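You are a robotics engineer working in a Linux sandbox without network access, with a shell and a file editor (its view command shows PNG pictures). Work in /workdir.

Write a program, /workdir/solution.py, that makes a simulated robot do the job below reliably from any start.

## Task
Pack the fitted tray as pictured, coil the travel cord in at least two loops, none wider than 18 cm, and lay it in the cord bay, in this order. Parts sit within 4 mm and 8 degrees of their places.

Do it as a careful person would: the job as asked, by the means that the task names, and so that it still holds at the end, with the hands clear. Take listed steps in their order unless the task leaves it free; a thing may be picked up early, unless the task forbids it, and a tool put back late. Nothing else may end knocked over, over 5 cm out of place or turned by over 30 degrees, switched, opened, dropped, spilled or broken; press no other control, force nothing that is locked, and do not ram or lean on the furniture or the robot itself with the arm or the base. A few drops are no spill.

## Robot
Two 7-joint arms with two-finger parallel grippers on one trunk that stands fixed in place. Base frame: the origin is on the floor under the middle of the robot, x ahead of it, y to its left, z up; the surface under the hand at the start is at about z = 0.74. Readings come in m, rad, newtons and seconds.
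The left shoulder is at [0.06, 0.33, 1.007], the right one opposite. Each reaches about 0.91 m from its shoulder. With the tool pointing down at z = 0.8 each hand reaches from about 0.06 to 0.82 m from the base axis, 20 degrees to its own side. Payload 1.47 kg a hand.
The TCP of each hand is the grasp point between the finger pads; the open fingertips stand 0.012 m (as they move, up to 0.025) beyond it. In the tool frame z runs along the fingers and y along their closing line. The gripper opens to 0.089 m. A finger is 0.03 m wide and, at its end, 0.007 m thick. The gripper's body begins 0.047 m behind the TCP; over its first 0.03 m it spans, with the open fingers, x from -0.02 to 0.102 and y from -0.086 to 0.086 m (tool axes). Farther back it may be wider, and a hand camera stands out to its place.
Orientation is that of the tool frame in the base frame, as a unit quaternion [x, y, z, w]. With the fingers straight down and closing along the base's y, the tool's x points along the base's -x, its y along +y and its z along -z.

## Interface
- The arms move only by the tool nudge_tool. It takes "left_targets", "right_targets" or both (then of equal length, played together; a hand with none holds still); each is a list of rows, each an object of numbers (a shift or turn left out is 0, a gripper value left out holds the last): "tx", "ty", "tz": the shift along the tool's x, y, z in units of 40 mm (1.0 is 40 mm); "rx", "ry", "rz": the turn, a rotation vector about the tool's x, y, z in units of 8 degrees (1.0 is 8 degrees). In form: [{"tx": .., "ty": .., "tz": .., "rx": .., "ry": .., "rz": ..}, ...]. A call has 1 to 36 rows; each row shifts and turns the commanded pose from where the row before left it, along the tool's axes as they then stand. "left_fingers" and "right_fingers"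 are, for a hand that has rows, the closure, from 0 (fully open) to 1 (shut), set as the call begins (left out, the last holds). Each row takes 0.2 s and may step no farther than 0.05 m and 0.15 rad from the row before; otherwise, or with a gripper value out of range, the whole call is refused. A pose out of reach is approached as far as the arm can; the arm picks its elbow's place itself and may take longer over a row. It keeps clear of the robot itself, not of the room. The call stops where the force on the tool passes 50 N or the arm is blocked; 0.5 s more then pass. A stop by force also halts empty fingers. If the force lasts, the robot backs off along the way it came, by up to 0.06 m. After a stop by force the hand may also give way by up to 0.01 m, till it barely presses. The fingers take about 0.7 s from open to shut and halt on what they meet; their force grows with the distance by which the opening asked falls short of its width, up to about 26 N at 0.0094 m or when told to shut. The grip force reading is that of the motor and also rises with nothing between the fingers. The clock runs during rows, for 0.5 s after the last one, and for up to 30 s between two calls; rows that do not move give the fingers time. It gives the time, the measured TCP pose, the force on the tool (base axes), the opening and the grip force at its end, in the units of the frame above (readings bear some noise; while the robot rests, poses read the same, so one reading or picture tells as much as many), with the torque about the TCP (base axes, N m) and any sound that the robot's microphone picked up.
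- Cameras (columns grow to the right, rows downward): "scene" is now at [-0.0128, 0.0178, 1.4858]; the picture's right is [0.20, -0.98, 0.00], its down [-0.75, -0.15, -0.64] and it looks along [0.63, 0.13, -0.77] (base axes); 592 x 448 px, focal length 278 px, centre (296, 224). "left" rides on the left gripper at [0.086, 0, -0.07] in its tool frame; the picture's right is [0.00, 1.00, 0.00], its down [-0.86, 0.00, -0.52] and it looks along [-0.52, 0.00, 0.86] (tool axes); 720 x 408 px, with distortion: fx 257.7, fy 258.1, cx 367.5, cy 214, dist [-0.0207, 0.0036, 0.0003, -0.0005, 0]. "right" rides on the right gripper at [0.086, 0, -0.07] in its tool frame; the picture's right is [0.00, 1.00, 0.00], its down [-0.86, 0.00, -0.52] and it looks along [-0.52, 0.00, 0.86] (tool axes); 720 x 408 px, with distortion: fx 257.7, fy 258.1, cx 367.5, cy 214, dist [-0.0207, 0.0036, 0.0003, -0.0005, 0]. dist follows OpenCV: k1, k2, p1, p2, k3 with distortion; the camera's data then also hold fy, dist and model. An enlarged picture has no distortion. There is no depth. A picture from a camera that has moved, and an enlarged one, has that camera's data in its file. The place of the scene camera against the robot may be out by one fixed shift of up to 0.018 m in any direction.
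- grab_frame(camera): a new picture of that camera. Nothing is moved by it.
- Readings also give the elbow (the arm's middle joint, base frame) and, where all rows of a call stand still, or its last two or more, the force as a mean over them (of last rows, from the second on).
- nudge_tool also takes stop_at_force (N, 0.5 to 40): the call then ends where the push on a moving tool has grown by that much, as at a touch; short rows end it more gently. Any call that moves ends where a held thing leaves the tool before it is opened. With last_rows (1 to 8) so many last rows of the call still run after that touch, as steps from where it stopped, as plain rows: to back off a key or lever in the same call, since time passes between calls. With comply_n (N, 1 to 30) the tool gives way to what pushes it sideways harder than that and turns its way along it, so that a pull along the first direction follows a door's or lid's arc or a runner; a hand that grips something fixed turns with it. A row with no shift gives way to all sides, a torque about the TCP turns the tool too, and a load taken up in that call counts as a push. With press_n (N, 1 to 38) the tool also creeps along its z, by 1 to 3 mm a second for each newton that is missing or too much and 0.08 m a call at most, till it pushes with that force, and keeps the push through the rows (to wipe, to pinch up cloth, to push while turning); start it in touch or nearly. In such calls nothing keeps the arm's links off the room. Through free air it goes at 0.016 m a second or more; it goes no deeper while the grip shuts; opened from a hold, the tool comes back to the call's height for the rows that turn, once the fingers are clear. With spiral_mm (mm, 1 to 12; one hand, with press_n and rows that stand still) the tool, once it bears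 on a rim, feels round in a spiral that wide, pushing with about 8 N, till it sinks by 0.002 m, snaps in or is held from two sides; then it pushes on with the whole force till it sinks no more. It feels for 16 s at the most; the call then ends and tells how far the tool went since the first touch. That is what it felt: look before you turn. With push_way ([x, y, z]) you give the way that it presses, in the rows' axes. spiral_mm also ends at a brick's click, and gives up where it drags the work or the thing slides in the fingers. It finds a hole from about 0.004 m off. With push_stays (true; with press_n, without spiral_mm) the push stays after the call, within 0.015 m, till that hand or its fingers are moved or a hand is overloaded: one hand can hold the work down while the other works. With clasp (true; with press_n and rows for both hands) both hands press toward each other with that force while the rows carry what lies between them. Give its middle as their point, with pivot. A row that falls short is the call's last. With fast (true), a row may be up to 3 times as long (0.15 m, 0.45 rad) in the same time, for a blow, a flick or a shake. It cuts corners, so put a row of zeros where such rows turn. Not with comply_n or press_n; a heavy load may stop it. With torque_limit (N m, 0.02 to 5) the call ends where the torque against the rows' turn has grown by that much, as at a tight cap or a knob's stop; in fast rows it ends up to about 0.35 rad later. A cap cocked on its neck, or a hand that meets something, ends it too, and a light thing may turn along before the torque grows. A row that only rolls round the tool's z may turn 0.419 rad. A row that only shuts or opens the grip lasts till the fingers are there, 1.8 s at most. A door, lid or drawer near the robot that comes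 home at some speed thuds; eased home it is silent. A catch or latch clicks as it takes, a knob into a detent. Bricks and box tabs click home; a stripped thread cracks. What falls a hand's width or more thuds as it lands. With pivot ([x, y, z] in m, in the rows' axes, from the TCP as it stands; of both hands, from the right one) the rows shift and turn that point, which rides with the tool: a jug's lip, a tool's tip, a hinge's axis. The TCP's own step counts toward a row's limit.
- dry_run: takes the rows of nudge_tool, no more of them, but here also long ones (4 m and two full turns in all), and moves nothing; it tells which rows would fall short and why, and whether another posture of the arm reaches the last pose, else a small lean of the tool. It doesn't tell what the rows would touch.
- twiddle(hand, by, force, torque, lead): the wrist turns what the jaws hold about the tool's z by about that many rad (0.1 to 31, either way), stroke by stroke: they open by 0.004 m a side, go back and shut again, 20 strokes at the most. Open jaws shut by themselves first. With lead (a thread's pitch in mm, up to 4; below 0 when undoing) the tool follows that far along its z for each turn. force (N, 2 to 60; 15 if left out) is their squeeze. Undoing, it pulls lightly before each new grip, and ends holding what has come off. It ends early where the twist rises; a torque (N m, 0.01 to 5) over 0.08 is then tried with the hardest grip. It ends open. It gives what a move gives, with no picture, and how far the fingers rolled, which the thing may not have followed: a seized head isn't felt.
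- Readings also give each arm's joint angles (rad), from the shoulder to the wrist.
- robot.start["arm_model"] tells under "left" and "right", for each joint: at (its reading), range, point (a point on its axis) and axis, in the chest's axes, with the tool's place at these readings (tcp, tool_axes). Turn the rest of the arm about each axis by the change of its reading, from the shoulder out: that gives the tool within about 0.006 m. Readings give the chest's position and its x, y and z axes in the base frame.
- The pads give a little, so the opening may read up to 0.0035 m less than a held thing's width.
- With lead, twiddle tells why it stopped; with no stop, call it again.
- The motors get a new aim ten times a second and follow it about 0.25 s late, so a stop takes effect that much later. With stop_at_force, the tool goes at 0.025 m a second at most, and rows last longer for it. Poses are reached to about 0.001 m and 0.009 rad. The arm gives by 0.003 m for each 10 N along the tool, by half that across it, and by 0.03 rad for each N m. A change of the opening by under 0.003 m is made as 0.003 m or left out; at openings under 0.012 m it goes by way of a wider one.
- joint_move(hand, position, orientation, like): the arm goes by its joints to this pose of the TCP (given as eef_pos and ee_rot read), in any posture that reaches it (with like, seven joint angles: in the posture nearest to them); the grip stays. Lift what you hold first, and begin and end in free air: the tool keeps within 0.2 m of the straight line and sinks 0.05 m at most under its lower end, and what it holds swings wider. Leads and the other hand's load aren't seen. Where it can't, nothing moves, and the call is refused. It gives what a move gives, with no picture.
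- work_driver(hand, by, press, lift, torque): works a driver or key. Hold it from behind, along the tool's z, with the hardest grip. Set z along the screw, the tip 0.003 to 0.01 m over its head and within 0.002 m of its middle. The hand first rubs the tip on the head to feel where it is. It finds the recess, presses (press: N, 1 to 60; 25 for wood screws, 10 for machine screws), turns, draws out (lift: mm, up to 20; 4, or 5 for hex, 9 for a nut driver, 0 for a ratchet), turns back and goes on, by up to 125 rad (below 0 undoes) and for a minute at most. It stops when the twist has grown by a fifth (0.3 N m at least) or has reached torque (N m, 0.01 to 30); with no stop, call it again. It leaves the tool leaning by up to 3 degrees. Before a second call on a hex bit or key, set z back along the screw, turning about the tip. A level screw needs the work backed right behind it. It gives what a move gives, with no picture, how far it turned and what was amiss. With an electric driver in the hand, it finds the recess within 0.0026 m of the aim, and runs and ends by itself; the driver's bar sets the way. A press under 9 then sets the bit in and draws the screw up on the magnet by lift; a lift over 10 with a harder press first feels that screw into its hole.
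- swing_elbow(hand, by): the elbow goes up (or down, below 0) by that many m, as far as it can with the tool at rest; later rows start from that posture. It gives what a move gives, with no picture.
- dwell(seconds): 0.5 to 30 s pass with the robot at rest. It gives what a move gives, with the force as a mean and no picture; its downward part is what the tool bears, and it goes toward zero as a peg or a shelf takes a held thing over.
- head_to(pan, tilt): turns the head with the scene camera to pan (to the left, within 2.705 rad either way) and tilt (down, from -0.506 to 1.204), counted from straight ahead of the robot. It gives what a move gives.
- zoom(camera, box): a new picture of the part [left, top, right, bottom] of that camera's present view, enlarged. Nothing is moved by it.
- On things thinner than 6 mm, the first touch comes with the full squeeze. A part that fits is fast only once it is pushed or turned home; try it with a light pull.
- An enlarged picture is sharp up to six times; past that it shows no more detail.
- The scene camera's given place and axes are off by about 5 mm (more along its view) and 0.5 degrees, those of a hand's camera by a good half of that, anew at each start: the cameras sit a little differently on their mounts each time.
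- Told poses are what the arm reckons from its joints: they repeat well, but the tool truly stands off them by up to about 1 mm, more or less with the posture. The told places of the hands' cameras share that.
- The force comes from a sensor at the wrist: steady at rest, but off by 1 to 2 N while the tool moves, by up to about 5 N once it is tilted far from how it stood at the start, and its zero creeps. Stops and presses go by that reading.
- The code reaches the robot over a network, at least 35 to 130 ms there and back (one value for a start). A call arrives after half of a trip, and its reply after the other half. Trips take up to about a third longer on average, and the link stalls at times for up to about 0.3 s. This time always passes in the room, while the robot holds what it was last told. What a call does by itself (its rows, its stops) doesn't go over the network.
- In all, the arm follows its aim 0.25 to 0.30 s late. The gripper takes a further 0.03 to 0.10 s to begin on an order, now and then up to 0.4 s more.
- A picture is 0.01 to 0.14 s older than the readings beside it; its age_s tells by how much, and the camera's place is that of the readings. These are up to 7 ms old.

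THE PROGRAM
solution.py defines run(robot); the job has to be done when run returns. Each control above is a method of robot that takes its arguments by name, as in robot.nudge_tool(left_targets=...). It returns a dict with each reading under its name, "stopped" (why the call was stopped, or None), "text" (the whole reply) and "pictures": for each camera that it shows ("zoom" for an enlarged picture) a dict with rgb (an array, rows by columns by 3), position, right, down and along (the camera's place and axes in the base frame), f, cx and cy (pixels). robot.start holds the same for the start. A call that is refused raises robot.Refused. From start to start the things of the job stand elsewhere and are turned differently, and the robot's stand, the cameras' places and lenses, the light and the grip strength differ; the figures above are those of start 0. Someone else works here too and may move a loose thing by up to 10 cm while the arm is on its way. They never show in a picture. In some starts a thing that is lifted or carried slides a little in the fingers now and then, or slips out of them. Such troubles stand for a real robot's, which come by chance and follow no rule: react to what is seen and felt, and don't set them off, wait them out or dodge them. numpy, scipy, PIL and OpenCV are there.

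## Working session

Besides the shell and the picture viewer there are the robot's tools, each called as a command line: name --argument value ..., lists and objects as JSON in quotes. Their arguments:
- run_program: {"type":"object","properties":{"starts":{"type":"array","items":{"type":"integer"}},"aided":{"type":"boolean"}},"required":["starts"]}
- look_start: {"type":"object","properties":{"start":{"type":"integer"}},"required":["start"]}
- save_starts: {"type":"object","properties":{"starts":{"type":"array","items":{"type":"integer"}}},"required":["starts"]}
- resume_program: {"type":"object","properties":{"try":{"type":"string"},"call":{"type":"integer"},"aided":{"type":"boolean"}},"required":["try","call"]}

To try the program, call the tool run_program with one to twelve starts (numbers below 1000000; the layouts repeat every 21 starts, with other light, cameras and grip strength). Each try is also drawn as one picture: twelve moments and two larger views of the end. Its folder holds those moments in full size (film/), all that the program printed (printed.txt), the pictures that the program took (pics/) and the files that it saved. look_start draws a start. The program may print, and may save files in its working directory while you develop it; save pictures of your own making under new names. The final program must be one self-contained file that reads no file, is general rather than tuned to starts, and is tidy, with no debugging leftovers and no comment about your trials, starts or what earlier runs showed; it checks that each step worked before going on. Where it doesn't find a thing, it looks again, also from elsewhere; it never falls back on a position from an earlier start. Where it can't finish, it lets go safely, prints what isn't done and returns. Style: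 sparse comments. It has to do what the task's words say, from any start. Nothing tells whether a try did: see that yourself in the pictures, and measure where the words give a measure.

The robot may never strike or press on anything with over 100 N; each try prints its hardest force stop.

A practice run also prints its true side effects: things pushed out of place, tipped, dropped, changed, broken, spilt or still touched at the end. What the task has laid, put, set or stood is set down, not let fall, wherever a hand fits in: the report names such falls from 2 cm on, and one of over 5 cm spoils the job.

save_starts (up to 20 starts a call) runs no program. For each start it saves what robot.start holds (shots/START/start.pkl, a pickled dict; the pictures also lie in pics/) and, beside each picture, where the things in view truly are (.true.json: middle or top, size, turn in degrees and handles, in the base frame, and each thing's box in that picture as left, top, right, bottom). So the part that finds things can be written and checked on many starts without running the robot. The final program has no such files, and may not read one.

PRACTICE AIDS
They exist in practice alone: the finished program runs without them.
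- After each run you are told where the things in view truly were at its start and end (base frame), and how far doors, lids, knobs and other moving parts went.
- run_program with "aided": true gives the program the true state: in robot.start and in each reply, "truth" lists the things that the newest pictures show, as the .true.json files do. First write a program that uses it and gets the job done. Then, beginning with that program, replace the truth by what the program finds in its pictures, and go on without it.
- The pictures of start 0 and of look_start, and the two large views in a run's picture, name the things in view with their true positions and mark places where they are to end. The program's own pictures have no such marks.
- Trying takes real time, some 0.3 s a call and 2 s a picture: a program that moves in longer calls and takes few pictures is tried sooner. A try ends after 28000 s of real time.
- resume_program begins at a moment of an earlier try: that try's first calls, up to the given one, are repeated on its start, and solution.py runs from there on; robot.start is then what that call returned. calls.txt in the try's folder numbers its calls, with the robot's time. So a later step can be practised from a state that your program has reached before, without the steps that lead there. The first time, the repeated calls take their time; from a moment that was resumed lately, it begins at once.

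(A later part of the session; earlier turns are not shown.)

View /workdir/runs/002_start1/pics/000_scene.png

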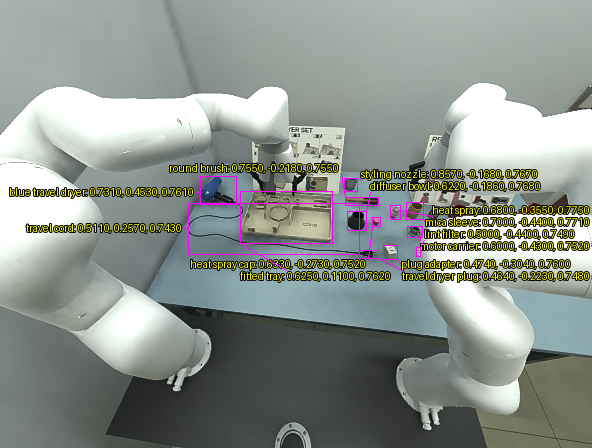

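```bash
cd /workdir; cat > tab.py <<'E'
import json,glob,pickle
T={}
for s in range(20):
    d={}
    for c in ['scene','left','right']:
        for t in json.load(open(f'shots/{s}/pics/000_{c}.true.json'))['things']:
            d[t['name']]=t
    T[s]=d
names=sorted({n for d in T.values() for n in d})
for n in names:
    print(n)
    for s in T:
        t=T[s].get(n)
        if t: print('  ',s,{k:v for k,v in t.items() if k not in('name','box')})
for s in range(20):
    d=pickle.load(open(f'shots/{s}/start.pkl','rb'))
    print(s,d['left_eef_pos'],d['right_eef_pos'],d['head pan, tilt'],d['pictures']['scene']['position'],d['pictures']['scene']['f'],d['pictures']['left']['f'],d['pictures']['right']['f'], d['left_joint angles'], d['right_joint angles'])
E
python3 tab.py | cut -c1-260 | head -250
```

```text
blue travel dryer
   0 {'centre': [0.731, 0.453, 0.761], 'size': [0.174, 0.072, 0.162], 'yaw': -92.0, 'tilt': 98, 'foot_top_z': [0.694, 0.827]}
   1 {'centre': [0.731, 0.453, 0.761], 'size': [0.174, 0.072, 0.162], 'yaw': -92.0, 'tilt': 98, 'foot_top_z': [0.694, 0.827]}
   2 {'centre': [0.731, 0.403, 0.761], 'size': [0.174, 0.072, 0.162], 'yaw': -92.0, 'tilt': 98, 'foot_top_z': [0.694, 0.827]}
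   3 {'centre': [0.781, 0.403, 0.761], 'size': [0.174, 0.072, 0.162], 'yaw': -92.0, 'tilt': 98, 'foot_top_z': [0.694, 0.827]}
   4 {'centre': [0.781, 0.403, 0.761], 'size': [0.174, 0.072, 0.162], 'yaw': -92.0, 'tilt': 98, 'foot_top_z': [0.694, 0.827]}
   5 {'centre': [0.781, 0.403, 0.761], 'size': [0.174, 0.072, 0.162], 'yaw': -92.0, 'tilt': 98, 'foot_top_z': [0.694, 0.827]}
   6 {'centre': [0.731, 0.453, 0.761], 'size': [0.174, 0.072, 0.162], 'yaw': -92.0, 'tilt': 98, 'foot_top_z': [0.694, 0.827]}
   7 {'centre': [0.731, 0.453, 0.761], 'size': [0.174, 0.072, 0.162], 'yaw': -92.0, 'tilt': 98, 'foot_top_z': [0.694, 0.827]}
   8 {'centre': [0.731, 0.403, 0.761], 'size': [0.174, 0.072, 0.162], 'yaw': -92.0, 'tilt': 98, 'foot_top_z': [0.694, 0.827]}
   9 {'centre': [0.731, 0.403, 0.761], 'size': [0.174, 0.072, 0.162], 'yaw': -92.0, 'tilt': 98, 'foot_top_z': [0.694, 0.827]}
   10 {'centre': [0.731, 0.453, 0.761], 'size': [0.174, 0.072, 0.162], 'yaw': -92.0, 'tilt': 98, 'foot_top_z': [0.694, 0.827]}
   11 {'centre': [0.781, 0.403, 0.761], 'size': [0.174, 0.072, 0.162], 'yaw': -92.0, 'tilt': 98, 'foot_top_z': [0.694, 0.827]}
   12 {'centre': [0.731, 0.403, 0.761], 'size': [0.174, 0.072, 0.162], 'yaw': -92.0, 'tilt': 98, 'foot_top_z': [0.694, 0.827]}
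   13 {'centre': [0.731, 0.453, 0.761], 'size': [0.174, 0.072, 0.162], 'yaw': -92.0, 'tilt': 98, 'foot_top_z': [0.694, 0.827]}
   14 {'centre': [0.731, 0.453, 0.761], 'size': [0.174, 0.072, 0.162], 'yaw': -92.0, 'tilt': 98, 'foot_top_z': [0.694, 0.827]}
   15 {'centre': [0.731, 0.453, 0.761], 'size': [0.174, 0.072, 0.162], 'yaw': -92.0, 'tilt': 98, 'foot_top_z': [0.694, 0.827]}
   16 {'centre': [0.731, 0.403, 0.761], 'size': [0.174, 0.072, 0.162], 'yaw': -92.0, 'tilt': 98, 'foot_top_z': [0.694, 0.827]}
   17 {'centre': [0.731, 0.453, 0.761], 'size': [0.174, 0.072, 0.162], 'yaw': -92.0, 'tilt': 98, 'foot_top_z': [0.694, 0.827]}
   18 {'centre': [0.731, 0.403, 0.761], 'size': [0.174, 0.072, 0.162], 'yaw': -92.0, 'tilt': 98, 'foot_top_z': [0.694, 0.827]}
   19 {'centre': [0.781, 0.403, 0.761], 'size': [0.174, 0.072, 0.162], 'yaw': -92.0, 'tilt': 98, 'foot_top_z': [0.694, 0.827]}
cord bay
   0 {'top': [0.586, 0.012, 0.745], 'size': [0.168, 0.16], 'yaw': -90.0}
   1 {'top': [0.586, 0.012, 0.745], 'size': [0.168, 0.16], 'yaw': -90.0}
   2 {'top': [0.586, -0.038, 0.745], 'size': [0.168, 0.16], 'yaw': -90.0}
   3 {'top': [0.636, -0.038, 0.745], 'size': [0.168, 0.16], 'yaw': -90.0}
   4 {'top': [0.636, -0.038, 0.745], 'size': [0.168, 0.16], 'yaw': -90.0}
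   5 {'top': [0.636, -0.038, 0.745], 'size': [0.168, 0.16], 'yaw': -90.0}
   6 {'top': [0.586, 0.012, 0.745], 'size': [0.168, 0.16], 'yaw': -90.0}
   7 {'top': [0.586, 0.012, 0.745], 'size': [0.168, 0.16], 'yaw': -90.0}
   8 {'top': [0.586, -0.038, 0.745], 'size': [0.168, 0.16], 'yaw': -90.0}
   9 {'top': [0.586, -0.038, 0.745], 'size': [0.168, 0.16], 'yaw': -90.0}
   10 {'top': [0.586, 0.012, 0.745], 'size': [0.168, 0.16], 'yaw': -90.0}
   11 {'top': [0.636, -0.038, 0.745], 'size': [0.168, 0.16], 'yaw': -90.0}
   12 {'top': [0.586, -0.038, 0.745], 'size': [0.168, 0.16], 'yaw': -90.0}
   13 {'top': [0.586, 0.012, 0.745], 'size': [0.168, 0.16], 'yaw': -90.0}
   14 {'top': [0.586, 0.012, 0.745], 'size': [0.168, 0.16], 'yaw': -90.0}
   15 {'top': [0.586, 0.012, 0.745], 'size': [0.168, 0.16], 'yaw': -90.0}
   16 {'top': [0.586, -0.038, 0.745], 'size': [0.168, 0.16], 'yaw': -90.0}
   17 {'top': [0.586, 0.012, 0.745], 'size': [0.168, 0.16], 'yaw': -90.0}
   18 {'top': [0.586, -0.038, 0.745], 'size': [0.168, 0.16], 'yaw': -90.0}
   19 {'top': [0.636, -0.038, 0.745], 'size': [0.168, 0.16], 'yaw': -90.0}
diffuser bowl
   0 {'centre': [0.6, -0.26, 0.768], 'size': [0.08, 0.08, 0.056], 'yaw': -70.0, 'tilt': 0, 'foot_top_z': [0.74, 0.796]}
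   1 {'centre': [0.622, -0.186, 0.768], 'size': [0.08, 0.08, 0.056], 'yaw': -131.0, 'tilt': 0, 'foot_top_z': [0.74, 0.796]}
   2 {'centre': [0.557, -0.265, 0.768], 'size': [0.08, 0.08, 0.056], 'yaw': -88.0, 'tilt': 0, 'foot_top_z': [0.74, 0.796]}
   3 {'centre': [0.731, -0.362, 0.768], 'size': [0.08, 0.08, 0.056], 'yaw': 95.0, 'tilt': 0, 'foot_top_z': [0.74, 0.796]}
   4 {'centre': [0.88, -0.361, 0.768], 'size': [0.08, 0.08, 0.056], 'yaw': -34.0, 'tilt': 0, 'foot_top_z': [0.74, 0.796]}
   5 {'centre': [0.768, -0.321, 0.768], 'size': [0.08, 0.08, 0.056], 'yaw': 85.0, 'tilt': 0, 'foot_top_z': [0.74, 0.796]}
   6 {'centre': [0.549, -0.151, 0.768], 'size': [0.08, 0.08, 0.056], 'yaw': -70.0, 'tilt': 0, 'foot_top_z': [0.74, 0.796]}
   7 {'centre': [0.67, -0.222, 0.768], 'size': [0.08, 0.08, 0.056], 'yaw': -88.0, 'tilt': 0, 'foot_top_z': [0.74, 0.796]}
   8 {'centre': [0.659, -0.245, 0.768], 'size': [0.08, 0.08, 0.056], 'yaw': 88.0, 'tilt': 0, 'foot_top_z': [0.74, 0.796]}
   9 {'centre': [0.861, -0.263, 0.768], 'size': [0.08, 0.08, 0.056], 'yaw': -149.0, 'tilt': 0, 'foot_top_z': [0.74, 0.796]}
   10 {'centre': [0.618, -0.211, 0.768], 'size': [0.08, 0.08, 0.056], 'yaw': 171.0, 'tilt': 0, 'foot_top_z': [0.74, 0.796]}
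   11 {'centre': [0.634, -0.249, 0.768], 'size': [0.08, 0.08, 0.056], 'yaw': 3.0, 'tilt': 0, 'foot_top_z': [0.74, 0.796]}
   12 {'centre': [0.62, -0.274, 0.768], 'size': [0.08, 0.08, 0.056], 'yaw': -87.0, 'tilt': 0, 'foot_top_z': [0.74, 0.796]}
   13 {'centre': [0.659, -0.323, 0.768], 'size': [0.08, 0.08, 0.056], 'yaw': 82.0, 'tilt': 0, 'foot_top_z': [0.74, 0.796]}
   14 {'centre': [0.697, -0.241, 0.768], 'size': [0.08, 0.08, 0.056], 'yaw': -95.0, 'tilt': 0, 'foot_top_z': [0.74, 0.796]}
   15 {'centre': [0.602, -0.184, 0.768], 'size': [0.08, 0.08, 0.056], 'yaw': -93.0, 'tilt': 0, 'foot_top_z': [0.74, 0.796]}
   16 {'centre': [0.849, -0.205, 0.768], 'size': [0.08, 0.08, 0.056], 'yaw': -71.0, 'tilt': 0, 'foot_top_z': [0.74, 0.796]}
   17 {'centre': [0.651, -0.207, 0.768], 'size': [0.08, 0.08, 0.056], 'yaw': -57.0, 'tilt': 0, 'foot_top_z': [0.74, 0.796]}
   18 {'centre': [0.864, -0.241, 0.768], 'size': [0.08, 0.08, 0.056], 'yaw': -20.0, 'tilt': 0, 'foot_top_z': [0.74, 0.796]}
   19 {'centre': [0.713, -0.306, 0.768], 'size': [0.08, 0.08, 0.056], 'yaw': -70.0, 'tilt': 0, 'foot_top_z': [0.74, 0.796]}
fan motor
   13 {'centre': [0.59, -0.85, 0.771], 'size': [0.024, 0.024, 0.055], 'yaw': -90.0, 'tilt': 0, 'foot_top_z': [0.744, 0.799]}
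   15 {'centre': [0.59, -0.85, 0.771], 'size': [0.024, 0.024, 0.055], 'yaw': -90.0, 'tilt': 0, 'foot_top_z': [0.744, 0.799]}
fan rotor
   1 {'centre': [0.6, -0.53, 0.753], 'size': [0.052, 0.053, 0.026], 'yaw': -90.0, 'tilt': 0, 'foot_top_z': [0.74, 0.766]}
   2 {'centre': [0.6, -0.58, 0.753], 'size': [0.052, 0.053, 0.026], 'yaw': -90.0, 'tilt': 0, 'foot_top_z': [0.74, 0.766]}
   6 {'centre': [0.6, -0.53, 0.753], 'size': [0.052, 0.053, 0.026], 'yaw': -90.0, 'tilt': 0, 'foot_top_z': [0.74, 0.766]}
   7 {'centre': [0.6, -0.53, 0.753], 'size': [0.052, 0.053, 0.026], 'yaw': -90.0, 'tilt': 0, 'foot_top_z': [0.74, 0.766]}
   8 {'centre': [0.6, -0.58, 0.753], 'size': [0.052, 0.053, 0.026], 'yaw': -90.0, 'tilt': 0, 'foot_top_z': [0.74, 0.766]}
   13 {'centre': [0.6, -0.53, 0.753], 'size': [0.052, 0.053, 0.026], 'yaw': -90.0, 'tilt': 0, 'foot_top_z': [0.74, 0.766]}
   15 {'centre': [0.6, -0.53, 0.753], 'size': [0.052, 0.053, 0.026], 'yaw': -90.0, 'tilt': 0, 'foot_top_z': [0.74, 0.766]}
   16 {'centre': [0.6, -0.58, 0.753], 'size': [0.052, 0.053, 0.026], 'yaw': -90.0, 'tilt': 0, 'foot_top_z': [0.74, 0.766]}
   17 {'centre': [0.6, -0.53, 0.753], 'size': [0.052, 0.053, 0.026], 'yaw': -90.0, 'tilt': 0, 'foot_top_z': [0.74, 0.766]}
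   18 {'centre': [0.6, -0.58, 0.753], 'size': [0.052, 0.053, 0.026], 'yaw': -90.0, 'tilt': 0, 'foot_top_z': [0.74, 0.766]}
   19 {'centre': [0.65, -0.58, 0.753], 'size': [0.052, 0.053, 0.026], 'yaw': -90.0, 'tilt': 0, 'foot_top_z': [0.74, 0.766]}
filter cap
   0 {'centre': [0.5, -0.53, 0.752], 'size': [0.057, 0.057, 0.024], 'yaw': -90.0, 'tilt': 0, 'foot_top_z': [0.74, 0.764]}
   1 {'centre': [0.5, -0.53, 0.752], 'size': [0.057, 0.057, 0.024], 'yaw': -90.0, 'tilt': 0, 'foot_top_z': [0.74, 0.764]}
   2 {'centre': [0.5, -0.58, 0.752], 'size': [0.057, 0.057, 0.024], 'yaw': -90.0, 'tilt': 0, 'foot_top_z': [0.74, 0.764]}
   3 {'centre': [0.55, -0.58, 0.752], 'size': [0.057, 0.057, 0.024], 'yaw': -90.0, 'tilt': 0, 'foot_top_z': [0.74, 0.764]}
   4 {'centre': [0.55, -0.58, 0.752], 'size': [0.057, 0.057, 0.024], 'yaw': -90.0, 'tilt': 0, 'foot_top_z': [0.74, 0.764]}
   6 {'centre': [0.5, -0.53, 0.752], 'size': [0.057, 0.057, 0.024], 'yaw': -90.0, 'tilt': 0, 'foot_top_z': [0.74, 0.764]}
   7 {'centre': [0.5, -0.53, 0.752], 'size': [0.057, 0.057, 0.024], 'yaw': -90.0, 'tilt': 0, 'foot_top_z': [0.74, 0.764]}
   8 {'centre': [0.5, -0.58, 0.752], 'size': [0.057, 0.057, 0.024], 'yaw': -90.0, 'tilt': 0, 'foot_top_z': [0.74, 0.764]}
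   10 {'centre': [0.5, -0.53, 0.752], 'size': [0.057, 0.057, 0.024], 'yaw': -90.0, 'tilt': 0, 'foot_top_z': [0.74, 0.764]}
   11 {'centre': [0.55, -0.58, 0.752], 'size': [0.057, 0.057, 0.024], 'yaw': -90.0, 'tilt': 0, 'foot_top_z': [0.74, 0.764]}
   13 {'centre': [0.5, -0.53, 0.752], 'size': [0.057, 0.057, 0.024], 'yaw': -90.0, 'tilt': 0, 'foot_top_z': [0.74, 0.764]}
   14 {'centre': [0.5, -0.53, 0.752], 'size': [0.057, 0.057, 0.024], 'yaw': -90.0, 'tilt': 0, 'foot_top_z': [0.74, 0.764]}
   15 {'centre': [0.5, -0.53, 0.752], 'size': [0.057, 0.057, 0.024], 'yaw': -90.0, 'tilt': 0, 'foot_top_z': [0.74, 0.764]}
   16 {'centre': [0.5, -0.58, 0.752], 'size': [0.057, 0.057, 0.024], 'yaw': -90.0, 'tilt': 0, 'foot_top_z': [0.74, 0.764]}
   17 {'centre': [0.5, -0.53, 0.752], 'size': [0.057, 0.057, 0.024], 'yaw': -90.0, 'tilt': 0, 'foot_top_z': [0.74, 0.764]}
   18 {'centre': [0.5, -0.58, 0.752], 'size': [0.057, 0.057, 0.024], 'yaw': -90.0, 'tilt': 0, 'foot_top_z': [0.74, 0.764]}
   19 {'centre': [0.55, -0.58, 0.752], 'size': [0.057, 0.057, 0.024], 'yaw': -90.0, 'tilt': 0, 'foot_top_z': [0.74, 0.764]}
fitted tray
   0 {'centre': [0.625, 0.11, 0.762], 'size': [0.376, 0.25, 0.043], 'yaw': -90.0, 'tilt': 0, 'foot_top_z': [0.74, 0.783]}
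   1 {'centre': [0.625, 0.11, 0.762], 'size': [0.376, 0.25, 0.043], 'yaw': -90.0, 'tilt': 0, 'foot_top_z': [0.74, 0.783]}
   2 {'centre': [0.625, 0.06, 0.762], 'size': [0.376, 0.25, 0.043], 'yaw': -90.0, 'tilt': 0, 'foot_top_z': [0.74, 0.783]}
   3 {'centre': [0.675, 0.06, 0.762], 'size': [0.376, 0.25, 0.043], 'yaw': -90.0, 'tilt': 0, 'foot_top_z': [0.74, 0.783]}
   4 {'centre': [0.675, 0.06, 0.762], 'size': [0.376, 0.25, 0.043], 'yaw': -90.0, 'tilt': 0, 'foot_top_z': [0.74, 0.783]}
   5 {'centre': [0.675, 0.06, 0.762], 'size': [0.376, 0.25, 0.043], 'yaw': -90.0, 'tilt': 0, 'foot_top_z': [0.74, 0.783]}
   6 {'centre': [0.625, 0.11, 0.762], 'size': [0.376, 0.25, 0.043], 'yaw': -90.0, 'tilt': 0, 'foot_top_z': [0.74, 0.783]}
   7 {'centre': [0.625, 0.11, 0.762], 'size': [0.376, 0.25, 0.043], 'yaw': -90.0, 'tilt': 0, 'foot_top_z': [0.74, 0.783]}
   9 {'centre': [0.625, 0.06, 0.762], 'size': [0.376, 0.25, 0.043], 'yaw': -90.0, 'tilt': 0, 'foot_top_z': [0.74, 0.783]}
   10 {'centre': [0.625, 0.11, 0.762], 'size': [0.376, 0.25, 0.043], 'yaw': -90.0, 'tilt': 0, 'foot_top_z': [0.74, 0.783]}
   11 {'centre': [0.675, 0.06, 0.762], 'size': [0.376, 0.25, 0.043], 'yaw': -90.0, 'tilt': 0, 'foot_top_z': [0.74, 0.783]}
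   12 {'centre': [0.625, 0.06, 0.762], 'size': [0.376, 0.25, 0.043], 'yaw': -90.0, 'tilt': 0, 'foot_top_z': [0.74, 0.783]}
   13 {'centre': [0.625, 0.11, 0.762], 'size': [0.376, 0.25, 0.043], 'yaw': -90.0, 'tilt': 0, 'foot_top_z': [0.74, 0.783]}
   14 {'centre': [0.625, 0.11, 0.762], 'size': [0.376, 0.25, 0.043], 'yaw': -90.0, 'tilt': 0, 'foot_top_z': [0.74, 0.783]}
   15 {'centre': [0.625, 0.11, 0.762], 'size': [0.376, 0.25, 0.043], 'yaw': -90.0, 'tilt': 0, 'foot_top_z': [0.74, 0.783]}
   16 {'centre': [0.625, 0.06, 0.762], 'size': [0.376, 0.25, 0.043], 'yaw': -90.0, 'tilt': 0, 'foot_top_z': [0.74, 0.783]}
   17 {'centre': [0.625, 0.11, 0.762], 'size': [0.376, 0.25, 0.043], 'yaw': -90.0, 'tilt': 0, 'foot_top_z': [0.74, 0.783]}
   18 {'centre': [0.625, 0.06, 0.762], 'size': [0.376, 0.25, 0.043], 'yaw': -90.0, 'tilt': 0, 'foot_top_z': [0.74, 0.783]}
   19 {'centre': [0.675, 0.06, 0.762], 'size': [0.376, 0.25, 0.043], 'yaw': -90.0, 'tilt': 0, 'foot_top_z': [0.74, 0.783]}
heat spray
   0 {'centre': [0.748, -0.352, 0.775], 'size': [0.028, 0.028, 0.07], 'yaw': 129.0, 'tilt': 0, 'foot_top_z': [0.74, 0.81]}
   1 {'centre': [0.68, -0.355, 0.775], 'size': [0.028, 0.028, 0.07], 'yaw': -170.0, 'tilt': 0, 'foot_top_z': [0.74, 0.81]}
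   2 {'centre': [0.707, -0.405, 0.775], 'size': [0.028, 0.028, 0.07], 'yaw': -59.0, 'tilt': 0, 'foot_top_z': [0.74, 0.81]}
   3 {'centre': [0.594, -0.291, 0.775], 'size': [0.028, 0.028, 0.07], 'yaw': -167.0, 'tilt': 0, 'foot_top_z': [0.74, 0.81]}
   4 {'centre': [0.744, -0.415, 0.775], 'size': [0.028, 0.028, 0.07], 'yaw': -62.0, 'tilt': 0, 'foot_top_z': [0.74, 0.81]}
   5 {'centre': [0.655, -0.326, 0.775], 'size': [0.028, 0.028, 0.07], 'yaw': 130.0, 'tilt': 0, 'foot_top_z': [0.74, 0.81]}
   6 {'centre': [0.603, -0.252, 0.775], 'size': [0.028, 0.028, 0.07], 'yaw': 179.0, 'tilt': 0, 'foot_top_z': [0.74, 0.81]}
   7 {'centre': [0.534, -0.162, 0.775], 'size': [0.028, 0.028, 0.07], 'yaw': -32.0, 'tilt': 0, 'foot_top_z': [0.74, 0.81]}
   8 {'centre': [0.556, -0.372, 0.775], 'size': [0.028, 0.028, 0.07], 'yaw': -35.0, 'tilt': 0, 'foot_top_z': [0.74, 0.81]}
   9 {'centre': [0.624, -0.301, 0.775], 'size': [0.028, 0.028, 0.07], 'yaw': 94.0, 'tilt': 0, 'foot_top_z': [0.74, 0.81]}
   10 {'centre': [0.369, -0.21, 0.775], 'size': [0.028, 0.028, 0.07], 'yaw': -81.0, 'tilt': 0, 'foot_top_z': [0.74, 0.81]}
   11 {'centre': [0.497, -0.353, 0.775], 'size': [0.028, 0.028, 0.07], 'yaw': -110.0, 'tilt': 0, 'foot_top_z': [0.74, 0.81]}
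   12 {'centre': [0.573, -0.383, 0.775], 'size': [0.028, 0.028, 0.07], 'yaw': 20.0, 'tilt': 0, 'foot_top_z': [0.74, 0.81]}
   13 {'centre': [0.53, -0.355, 0.775], 'size': [0.028, 0.028, 0.07], 'yaw': 98.0, 'tilt': 0, 'foot_top_z': [0.74, 0.81]}
   14 {'centre': [0.802, -0.305, 0.775], 'size': [0.028, 0.028, 0.07], 'yaw': 33.0, 'tilt': 0, 'foot_top_z': [0.74, 0.81]}
   15 {'centre': [0.676, -0.38, 0.775], 'size': [0.028, 0.028, 0.07], 'yaw': 6.0, 'tilt': 0, 'foot_top_z': [0.74, 0.81]}
   16 {'centre': [0.68, -0.224, 0.775], 'size': [0.028, 0.028, 0.07], 'yaw': 29.0, 'tilt': 0, 'foot_top_z': [0.74, 0.81]}
   17 {'centre': [0.807, -0.328, 0.775], 'size': [0.028, 0.028, 0.07], 'yaw': -85.0, 'tilt': 0, 'foot_top_z': [0.74, 0.81]}
   18 {'centre': [0.657, -0.293, 0.775], 'size': [0.028, 0.028, 0.07], 'yaw': -138.0, 'tilt': 0, 'foot_top_z': [0.74, 0.81]}
   19 {'centre': [0.595, -0.349, 0.775], 'size': [0.028, 0.028, 0.07], 'yaw': 21.0, 'tilt': 0, 'foot_top_z': [0.74, 0.81]}
heat spray cap
   0 {'centre': [0.511, -0.308, 0.752], 'size': [0.028, 0.028, 0.024], 'yaw': -66.0, 'tilt': 0, 'foot_top_z': [0.74, 0.764]}
   1 {'centre': [0.633, -0.273, 0.752], 'size': [0.028, 0.028, 0.024], 'yaw': 91.0, 'tilt': 0, 'foot_top_z': [0.74, 0.764]}
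   2 {'centre': [0.797, -0.196, 0.752], 'size': [0.028, 0.028, 0.024], 'yaw': 58.0, 'tilt': 0, 'foot_top_z': [0.74, 0.764]}
   3 {'centre': [0.565, -0.367, 0.752], 'size': [0.028, 0.028, 0.024], 'yaw': 139.0, 'tilt': 0, 'foot_top_z': [0.74, 0.764]}
   4 {'centre': [0.588, -0.256, 0.752], 'size': [0.028, 0.028, 0.024], 'yaw': -99.0, 'tilt': 0, 'foot_top_z': [0.74, 0.764]}
   5 {'centre': [0.419, -0.399, 0.752], 'size': [0.028, 0.028, 0.024], 'yaw': -164.0, 'tilt': 0, 'foot_top_z': [0.74, 0.764]}
   6 {'centre': [0.623, -0.361, 0.752], 'size': [0.028, 0.028, 0.024], 'yaw': -149.0, 'tilt': 0, 'foot_top_z': [0.74, 0.764]}
   7 {'centre': [0.403, -0.157, 0.752], 'size': [0.028, 0.028, 0.024], 'yaw': -163.0, 'tilt': 0, 'foot_top_z': [0.74, 0.764]}
   8 {'centre': [0.727, -0.39, 0.752], 'size': [0.028, 0.028, 0.024], 'yaw': 15.0, 'tilt': 0, 'foot_top_z': [0.74, 0.764]}
   9 {'centre': [0.651, -0.375, 0.752], 'size': [0.028, 0.028, 0.024], 'yaw': -50.0, 'tilt': 0, 'foot_top_z': [0.74, 0.764]}
   10 {'centre': [0.544, -0.343, 0.752], 'size': [0.028, 0.028, 0.024], 'yaw': -55.0, 'tilt': 0, 'foot_top_z': [0.74, 0.764]}
   11 {'centre': [0.689, -0.367, 0.752], 'size': [0.028, 0.028, 0.024], 'yaw': -67.0, 'tilt': 0, 'foot_top_z': [0.74, 0.764]}
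   12 {'centre': [0.662, -0.194, 0.752], 'size': [0.028, 0.028, 0.024], 'yaw': 82.0, 'tilt': 0, 'foot_top_z': [0.74, 0.764]}
   13 {'centre': [0.845, -0.186, 0.752], 'size': [0.028, 0.028, 0.024], 'yaw': -34.0, 'tilt': 0, 'foot_top_z': [0.74, 0.764]}
   14 {'centre': [0.688, -0.364, 0.752], 'size': [0.028, 0.028, 0.024], 'yaw': -52.0, 'tilt': 0, 'foot_top_z': [0.74, 0.764]}
   15 {'centre': [0.601, -0.287, 0.752], 'size': [0.028, 0.028, 0.024], 'yaw': -93.0, 'tilt': 0, 'foot_top_z': [0.74, 0.764]}
   16 {'centre': [0.812, -0.332, 0.752], 'size': [0.028, 0.028, 0.024], 'yaw': 171.0, 'tilt': 0, 'foot_top_z': [0.74, 0.764]}
   17 {'centre': [0.518, -0.379, 0.752], 'size': [0.028, 0.028, 0.024], 'yaw': -129.0, 'tilt': 0, 'foot_top_z': [0.74, 0.764]}
   18 {'centre': [0.499, -0.358, 0.752], 'size': [0.028, 0.028, 0.024], 'yaw': -131.0, 'tilt': 0, 'foot_top_z': [0.74, 0.764]}
   19 {'centre': [0.754, -0.433, 0.752], 'size': [0.028, 0.028, 0.024], 'yaw': 81.0, 'tilt': 0, 'foot_top_z': [0.74, 0.764]}
heater coil
   8 {'centre': [0.7, -0.58, 0.769], 'size': [0.041, 0.041, 0.058], 'yaw': -90.0, 'tilt': 0, 'foot_top_z': [0.74, 0.798]}
lint filter
   0 {'centre': [0.5, -0.44, 0.749], 'size': [0.049, 0.049, 0.018], 'yaw': -90.0, 'tilt': 0, 'foot_top_z': [0.74, 0.758]}
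   1 {'centre': [0.5, -0.44, 0.749], 'size': [0.049, 0.049, 0.018], 'yaw': -90.0, 'tilt': 0, 'foot_top_z': [0.74, 0.758]}
   2 {'centre': [0.5, -0.49, 0.749], 'size': [0.049, 0.049, 0.018], 'yaw': -90.0, 'tilt': 0, 'foot_top_z': [0.74, 0.758]}
   3 {'centre': [0.55, -0.49, 0.749], 'size': [0.049, 0.049, 0.018], 'yaw': -90.0, 'tilt': 0, 'foot_top_z': [0.74, 0.758]}
   4 {'centre': [0.55, -0.49, 0.749], 'size': [0.049, 0.049, 0.018], 'yaw': -90.0, 'tilt': 0, 'foot_top_z': [0.74, 0.758]}
   5 {'centre': [0.55, -0.49, 0.749], 'size': [0.049, 0.049, 0.018], 'yaw': -90.0, 'tilt': 0, 'foot_top_z': [0.74, 0.758]}
   6 {'centre': [0.5, -0.44, 0.749], 'size': [0.049, 0.049, 0.018], 'yaw': -90.0, 'tilt': 0, 'foot_top_z': [0.74, 0.758]}
   7 {'centre': [0.5, -0.44, 0.749], 'size': [0.049, 0.049, 0.018], 'yaw': -90.0, 'tilt': 0, 'foot_top_z': [0.74, 0.758]}
   8 {'centre': [0.5, -0.49, 0.749], 'size': [0.049, 0.049, 0.018], 'yaw': -90.0, 'tilt': 0, 'foot_top_z': [0.74, 0.758]}
   9 {'centre': [0.5, -0.49, 0.749], 'size': [0.049, 0.049, 0.018], 'yaw': -90.0, 'tilt': 0, 'foot_top_z': [0.74, 0.758]}
   10 {'centre': [0.5, -0.44, 0.749], 'size': [0.049, 0.049, 0.018], 'yaw': -90.0, 'tilt': 0, 'foot_top_z': [0.74, 0.758]}
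   11 {'centre': [0.55, -0.49, 0.749], 'size': [0.049, 0.049, 0.018], 'yaw': -90.0, 'tilt': 0, 'foot_top_z': [0.74, 0.758]}
   12 {'centre': [0.5, -0.49, 0.749], 'size': [0.049, 0.049, 0.018], 'yaw': -90.0, 'tilt': 0, 'foot_top_z': [0.74, 0.758]}
   13 {'centre': [0.5, -0.44, 0.749], 'size': [0.049, 0.049, 0.018], 'yaw': -90.0, 'tilt': 0, 'foot_top_z': [0.74, 0.758]}
   14 {'centre': [0.5, -0.44, 0.749], 'size': [0.049, 0.049, 0.018], 'yaw': -90.0, 'tilt': 0, 'foot_top_z': [0.74, 0.758]}
   15 {'centre': [0.5, -0.44, 0.749], 'size': [0.049, 0.049, 0.018], 'yaw': -90.0, 'tilt': 0, 'foot_top_z': [0.74, 0.758]}
   16 {'centre': [0.5, -0.49, 0.749], 'size': [0.049, 0.049, 0.018], 'yaw': -90.0, 'tilt': 0, 'foot_top_z': [0.74, 0.758]}
   17 {'centre': [0.5, -0.44, 0.749], 'size': [0.049, 0.049, 0.018], 'yaw': -90.0, 'tilt': 0, 'foot_top_z': [0.74, 0.758]}
   18 {'centre': [0.5, -0.49, 0.749], 'size': [0.049, 0.049, 0.018], 'yaw': -90.0, 'tilt': 0, 'foot_top_z': [0.74, 0.758]}
   19 {'centre': [0.55, -0.49, 0.749], 'size': [0.049, 0.049, 0.018], 'yaw': -90.0, 'tilt': 0, 'foot_top_z': [0.74, 0.758]}
mica sleeve
   0 {'centre': [0.7, -0.44, 0.771], 'size': [0.048, 0.048, 0.062], 'yaw': -90.0, 'tilt': 0, 'foot_top_z': [0.74, 0.802]}
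   1 {'centre': [0.7, -0.44, 0.771], 'size': [0.048, 0.048, 0.062], 'yaw': -90.0, 'tilt': 0, 'foot_top_z': [0.74, 0.802]}
   6 {'centre': [0.7, -0.44, 0.771], 'size': [0.048, 0.048, 0.062], 'yaw': -90.0, 'tilt': 0, 'foot_top_z': [0.74, 0.802]}
   7 {'centre': [0.7, -0.44, 0.771], 'size': [0.048, 0.048, 0.062], 'yaw': -90.0, 'tilt': 0, 'foot_top_z': [0.74, 0.802]}
   8 {'centre': [0.7, -0.49, 0.771], 'size': [0.048, 0.048, 0.062], 'yaw': -90.0, 'tilt': 0, 'foot_top_z': [0.74, 0.802]}
   16 {'centre': [0.7, -0.49, 0.771], 'size': [0.048, 0.048, 0.062], 'yaw': -90.0, 'tilt': 0, 'foot_top_z': [0.74, 0.802]}
   17 {'centre': [0.7, -0.44, 0.771], 'size': [0.048, 0.048, 0.062], 'yaw': -90.0, 'tilt': 0, 'foot_top_z': [0.74, 0.802]}
motor carrier
   0 {'centre': [0.6, -0.43, 0.752], 'size': [0.061, 0.061, 0.024], 'yaw': -90.0, 'tilt': 0, 'foot_top_z': [0.74, 0.764]}
   1 {'centre': [0.6, -0.43, 0.752], 'size': [0.061, 0.061, 0.024], 'yaw': -90.0, 'tilt': 0, 'foot_top_z': [0.74, 0.764]}
   2 {'centre': [0.6, -0.48, 0.752], 'size': [0.061, 0.061, 0.024], 'yaw': -90.0, 'tilt': 0, 'foot_top_z': [0.74, 0.764]}
   6 {'centre': [0.6, -0.43, 0.752], 'size': [0.061, 0.061, 0.024], 'yaw': -90.0, 'tilt': 0, 'foot_top_z': [0.74, 0.764]}
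   7 {'centre': [0.6, -0.43, 0.752], 'size': [0.061, 0.061, 0.024], 'yaw': -90.0, 'tilt': 0, 'foot_top_z': [0.74, 0.764]}
   8 {'centre': [0.6, -0.48, 0.752], 'size': [0.061, 0.061, 0.024], 'yaw': -90.0, 'tilt': 0, 'foot_top_z': [0.74, 0.764]}
   10 {'centre': [0.6, -0.43, 0.752], 'size': [0.061, 0.061, 0.024], 'yaw': -90.0, 'tilt': 0, 'foot_top_z': [0.74, 0.764]}
   11 {'centre': [0.65, -0.48, 0.752], 'size': [0.061, 0.061, 0.024], 'yaw': -90.0, 'tilt': 0, 'foot_top_z': [0.74, 0.764]}
   13 {'centre': [0.6, -0.43, 0.752], 'size': [0.061, 0.061, 0.024], 'yaw': -90.0, 'tilt': 0, 'foot_top_z': [0.74, 0.764]}
   14 {'centre': [0.6, -0.43, 0.752], 'size': [0.061, 0.061, 0.024], 'yaw': -90.0, 'tilt': 0, 'foot_top_z': [0.74, 0.764]}
   15 {'centre': [0.6, -0.43, 0.752], 'size': [0.061, 0.061, 0.024], 'yaw': -90.0, 'tilt': 0, 'foot_top_z': [0.74, 0.764]}
   16 {'centre': [0.6, -0.48, 0.752], 'size': [0.061, 0.061, 0.024], 'yaw': -90.0, 'tilt': 0, 'foot_top_z': [0.74, 0.764]}
   17 {'centre': [0.6, -0.43, 0.752], 'size': [0.061, 0.061, 0.024], 'yaw': -90.0, 'tilt': 0, 'foot_top_z': [0.74, 0.764]}
outlet grille
   2 {'centre': [0.495, -0.9, 0.749], 'size': [0.041, 0.041, 0.018], 'yaw': -90.0, 'tilt': 0, 'foot_top_z': [0.74, 0.758]}
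   13 {'centre': [0.495, -0.85, 0.749], 'size': [0.041, 0.041, 0.018], 'yaw': -90.0, 'tilt': 0, 'foot_top_z': [0.74, 0.758]}
   15 {'centre': [0.495, -0.85, 0.749], 'size': [0.041, 0.041, 0.018], 'yaw': -90.0, 'tilt': 0, 'foot_top_z': [0.74, 0.758]}
   18 {'centre': [0.495, -0.9, 0.749], 'size': [0.041, 0.041, 0.018], 'yaw': -90.0, 'tilt': 0, 'foot_top_z': [0.74, 0.758]}
   19 {'centre': [0.545, -0.9, 0.749], 'size': [0.041, 0.041, 0.018], 'yaw': -90.0, 'tilt': 0, 'foot_top_z': [0.74, 0.758]}
plug adapter
   0 {'centre': [0.645, -0.136, 0.76], 'size': [0.038, 0.032, 0.04], 'yaw': -63.0, 'tilt': 0, 'foot_top_z': [0.74, 0.78]}
   1 {'centre': [0.474, -0.304, 0.76], 'size': [0.038, 0.032, 0.04], 'yaw': -165.0, 'tilt': 0, 'foot_top_z': [0.74, 0.78]}
   2 {'centre': [0.889, -0.184, 0.76], 'size': [0.038, 0.032, 0.04], 'yaw': 78.0, 'tilt': 0, 'foot_top_z': [0.74, 0.78]}
   3 {'centre': [0.934, -0.312, 0.76], 'size': [0.038, 0.032, 0.04], 'yaw': 179.0, 'tilt': 0, 'foot_top_z': [0.74, 0.78]}
   4 {'centre': [0.682, -0.306, 0.76], 'size': [0.038, 0.032, 0.04], 'yaw': -17.0, 'tilt': 0, 'foot_top_z': [0.74, 0.78]}
   5 {'centre': [0.589, -0.185, 0.76], 'size': [0.038, 0.032, 0.04], 'yaw': -22.0, 'tilt': 0, 'foot_top_z': [0.74, 0.78]}
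   6 {'centre': [0.396, -0.276, 0.76], 'size': [0.038, 0.032, 0.04], 'yaw': 6.0, 'tilt': 0, 'foot_top_z': [0.74, 0.78]}
   7 {'centre': [0.424, -0.366, 0.76], 'size': [0.038, 0.032, 0.04], 'yaw': -84.0, 'tilt': 0, 'foot_top_z': [0.74, 0.78]}
   8 {'centre': [0.547, -0.178, 0.76], 'size': [0.038, 0.032, 0.04], 'yaw': -80.0, 'tilt': 0, 'foot_top_z': [0.74, 0.78]}
   9 {'centre': [0.529, -0.22, 0.76], 'size': [0.038, 0.032, 0.04], 'yaw': -123.0, 'tilt': 0, 'foot_top_z': [0.74, 0.78]}
   10 {'centre': [0.529, -0.276, 0.76], 'size': [0.038, 0.032, 0.04], 'yaw': 6.0, 'tilt': 0, 'foot_top_z': [0.74, 0.78]}
   11 {'centre': [0.902, -0.194, 0.76], 'size': [0.038, 0.032, 0.04], 'yaw': 40.0, 'tilt': 0, 'foot_top_z': [0.74, 0.78]}
   12 {'centre': [0.457, -0.399, 0.76], 'size': [0.038, 0.032, 0.04], 'yaw': 71.0, 'tilt': 0, 'foot_top_z': [0.74, 0.78]}
   13 {'centre': [0.413, -0.319, 0.76], 'size': [0.038, 0.032, 0.04], 'yaw': -8.0, 'tilt': 0, 'foot_top_z': [0.74, 0.78]}
   14 {'centre': [0.551, -0.282, 0.76], 'size': [0.038, 0.032, 0.04], 'yaw': 26.0, 'tilt': 0, 'foot_top_z': [0.74, 0.78]}
   15 {'centre': [0.458, -0.357, 0.76], 'size': [0.038, 0.032, 0.04], 'yaw': -66.0, 'tilt': 0, 'foot_top_z': [0.74, 0.78]}
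   16 {'centre': [0.572, -0.27, 0.76], 'size': [0.038, 0.032, 0.04], 'yaw': -60.0, 'tilt': 0, 'foot_top_z': [0.74, 0.78]}
   17 {'centre': [0.86, -0.163, 0.76], 'size': [0.038, 0.032, 0.04], 'yaw': 63.0, 'tilt': 0, 'foot_top_z': [0.74, 0.78]}
   18 {'centre': [0.602, -0.345, 0.76], 'size': [0.038, 0.032, 0.04], 'yaw': -95.0, 'tilt': 0, 'foot_top_z': [0.74, 0.78]}
   19 {'centre': [0.882, -0.173, 0.76], 'size': [0.038, 0.032, 0.04], 'yaw': -18.0, 'tilt': 0, 'foot_top_z': [0.74, 0.78]}
round brush
   0 {'centre': [0.758, -0.195, 0.755], 'size': [0.15, 0.032, 0.032], 'yaw': -85.0, 'tilt': 15, 'foot_top_z': [0.736, 0.775]}
   1 {'centre': [0.755, -0.218, 0.755], 'size': [0.15, 0.032, 0.032], 'yaw': -90.0, 'tilt': 15, 'foot_top_z': [0.736, 0.775]}
   2 {'centre': [0.737, -0.246, 0.755], 'size': [0.15, 0.032, 0.032], 'yaw': -88.0, 'tilt': 15, 'foot_top_z': [0.736, 0.775]}
   3 {'centre': [0.814, -0.281, 0.755], 'size': [0.15, 0.032, 0.032], 'yaw': -91.0, 'tilt': 15, 'foot_top_z': [0.736, 0.775]}
   4 {'centre': [0.748, -0.27, 0.755], 'size': [0.15, 0.032, 0.032], 'yaw': -91.0, 'tilt': 15, 'foot_top_z': [0.736, 0.775]}
   5 {'centre': [0.869, -0.265, 0.755], 'size': [0.15, 0.032, 0.032], 'yaw': -75.0, 'tilt': 15, 'foot_top_z': [0.736, 0.775]}
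   6 {'centre': [0.754, -0.233, 0.755], 'size': [0.15, 0.032, 0.032], 'yaw': -89.0, 'tilt': 15, 'foot_top_z': [0.736, 0.775]}
   7 {'centre': [0.768, -0.198, 0.755], 'size': [0.15, 0.032, 0.032], 'yaw': -91.0, 'tilt': 15, 'foot_top_z': [0.736, 0.775]}
   8 {'centre': [0.759, -0.255, 0.755], 'size': [0.15, 0.032, 0.032], 'yaw': -90.0, 'tilt': 15, 'foot_top_z': [0.736, 0.775]}
   9 {'centre': [0.764, -0.264, 0.755], 'size': [0.15, 0.032, 0.032], 'yaw': -88.0, 'tilt': 15, 'foot_top_z': [0.736, 0.775]}
   10 {'centre': [0.736, -0.207, 0.755], 'size': [0.15, 0.032, 0.032], 'yaw': -87.0, 'tilt': 15, 'foot_top_z': [0.736, 0.775]}
   11 {'centre': [0.817, -0.302, 0.755], 'size': [0.15, 0.032, 0.032], 'yaw': -101.0, 'tilt': 15, 'foot_top_z': [0.736, 0.775]}
   12 {'centre': [0.759, -0.227, 0.755], 'size': [0.15, 0.032, 0.032], 'yaw': -92.0, 'tilt': 15, 'foot_top_z': [0.736, 0.775]}
   13 {'centre': [0.738, -0.179, 0.755], 'size': [0.15, 0.032, 0.032], 'yaw': -89.0, 'tilt': 15, 'foot_top_z': [0.736, 0.775]}
   14 {'centre': [0.858, -0.176, 0.755], 'size': [0.15, 0.032, 0.032], 'yaw': -58.0, 'tilt': 15, 'foot_top_z': [0.736, 0.775]}
   15 {'centre': [0.753, -0.204, 0.755], 'size': [0.15, 0.032, 0.032], 'yaw': -97.0, 'tilt': 15, 'foot_top_z': [0.736, 0.775]}
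   16 {'centre': [0.759, -0.255, 0.755], 'size': [0.15, 0.032, 0.032], 'yaw': -90.0, 'tilt': 15, 'foot_top_z': [0.736, 0.775]}
   17 {'centre': [0.749, -0.199, 0.755], 'size': [0.15, 0.032, 0.032], 'yaw': -89.0, 'tilt': 15, 'foot_top_z': [0.736, 0.775]}
   18 {'centre': [0.741, -0.271, 0.755], 'size': [0.15, 0.032, 0.032], 'yaw': -81.0, 'tilt': 15, 'foot_top_z': [0.736, 0.775]}
```

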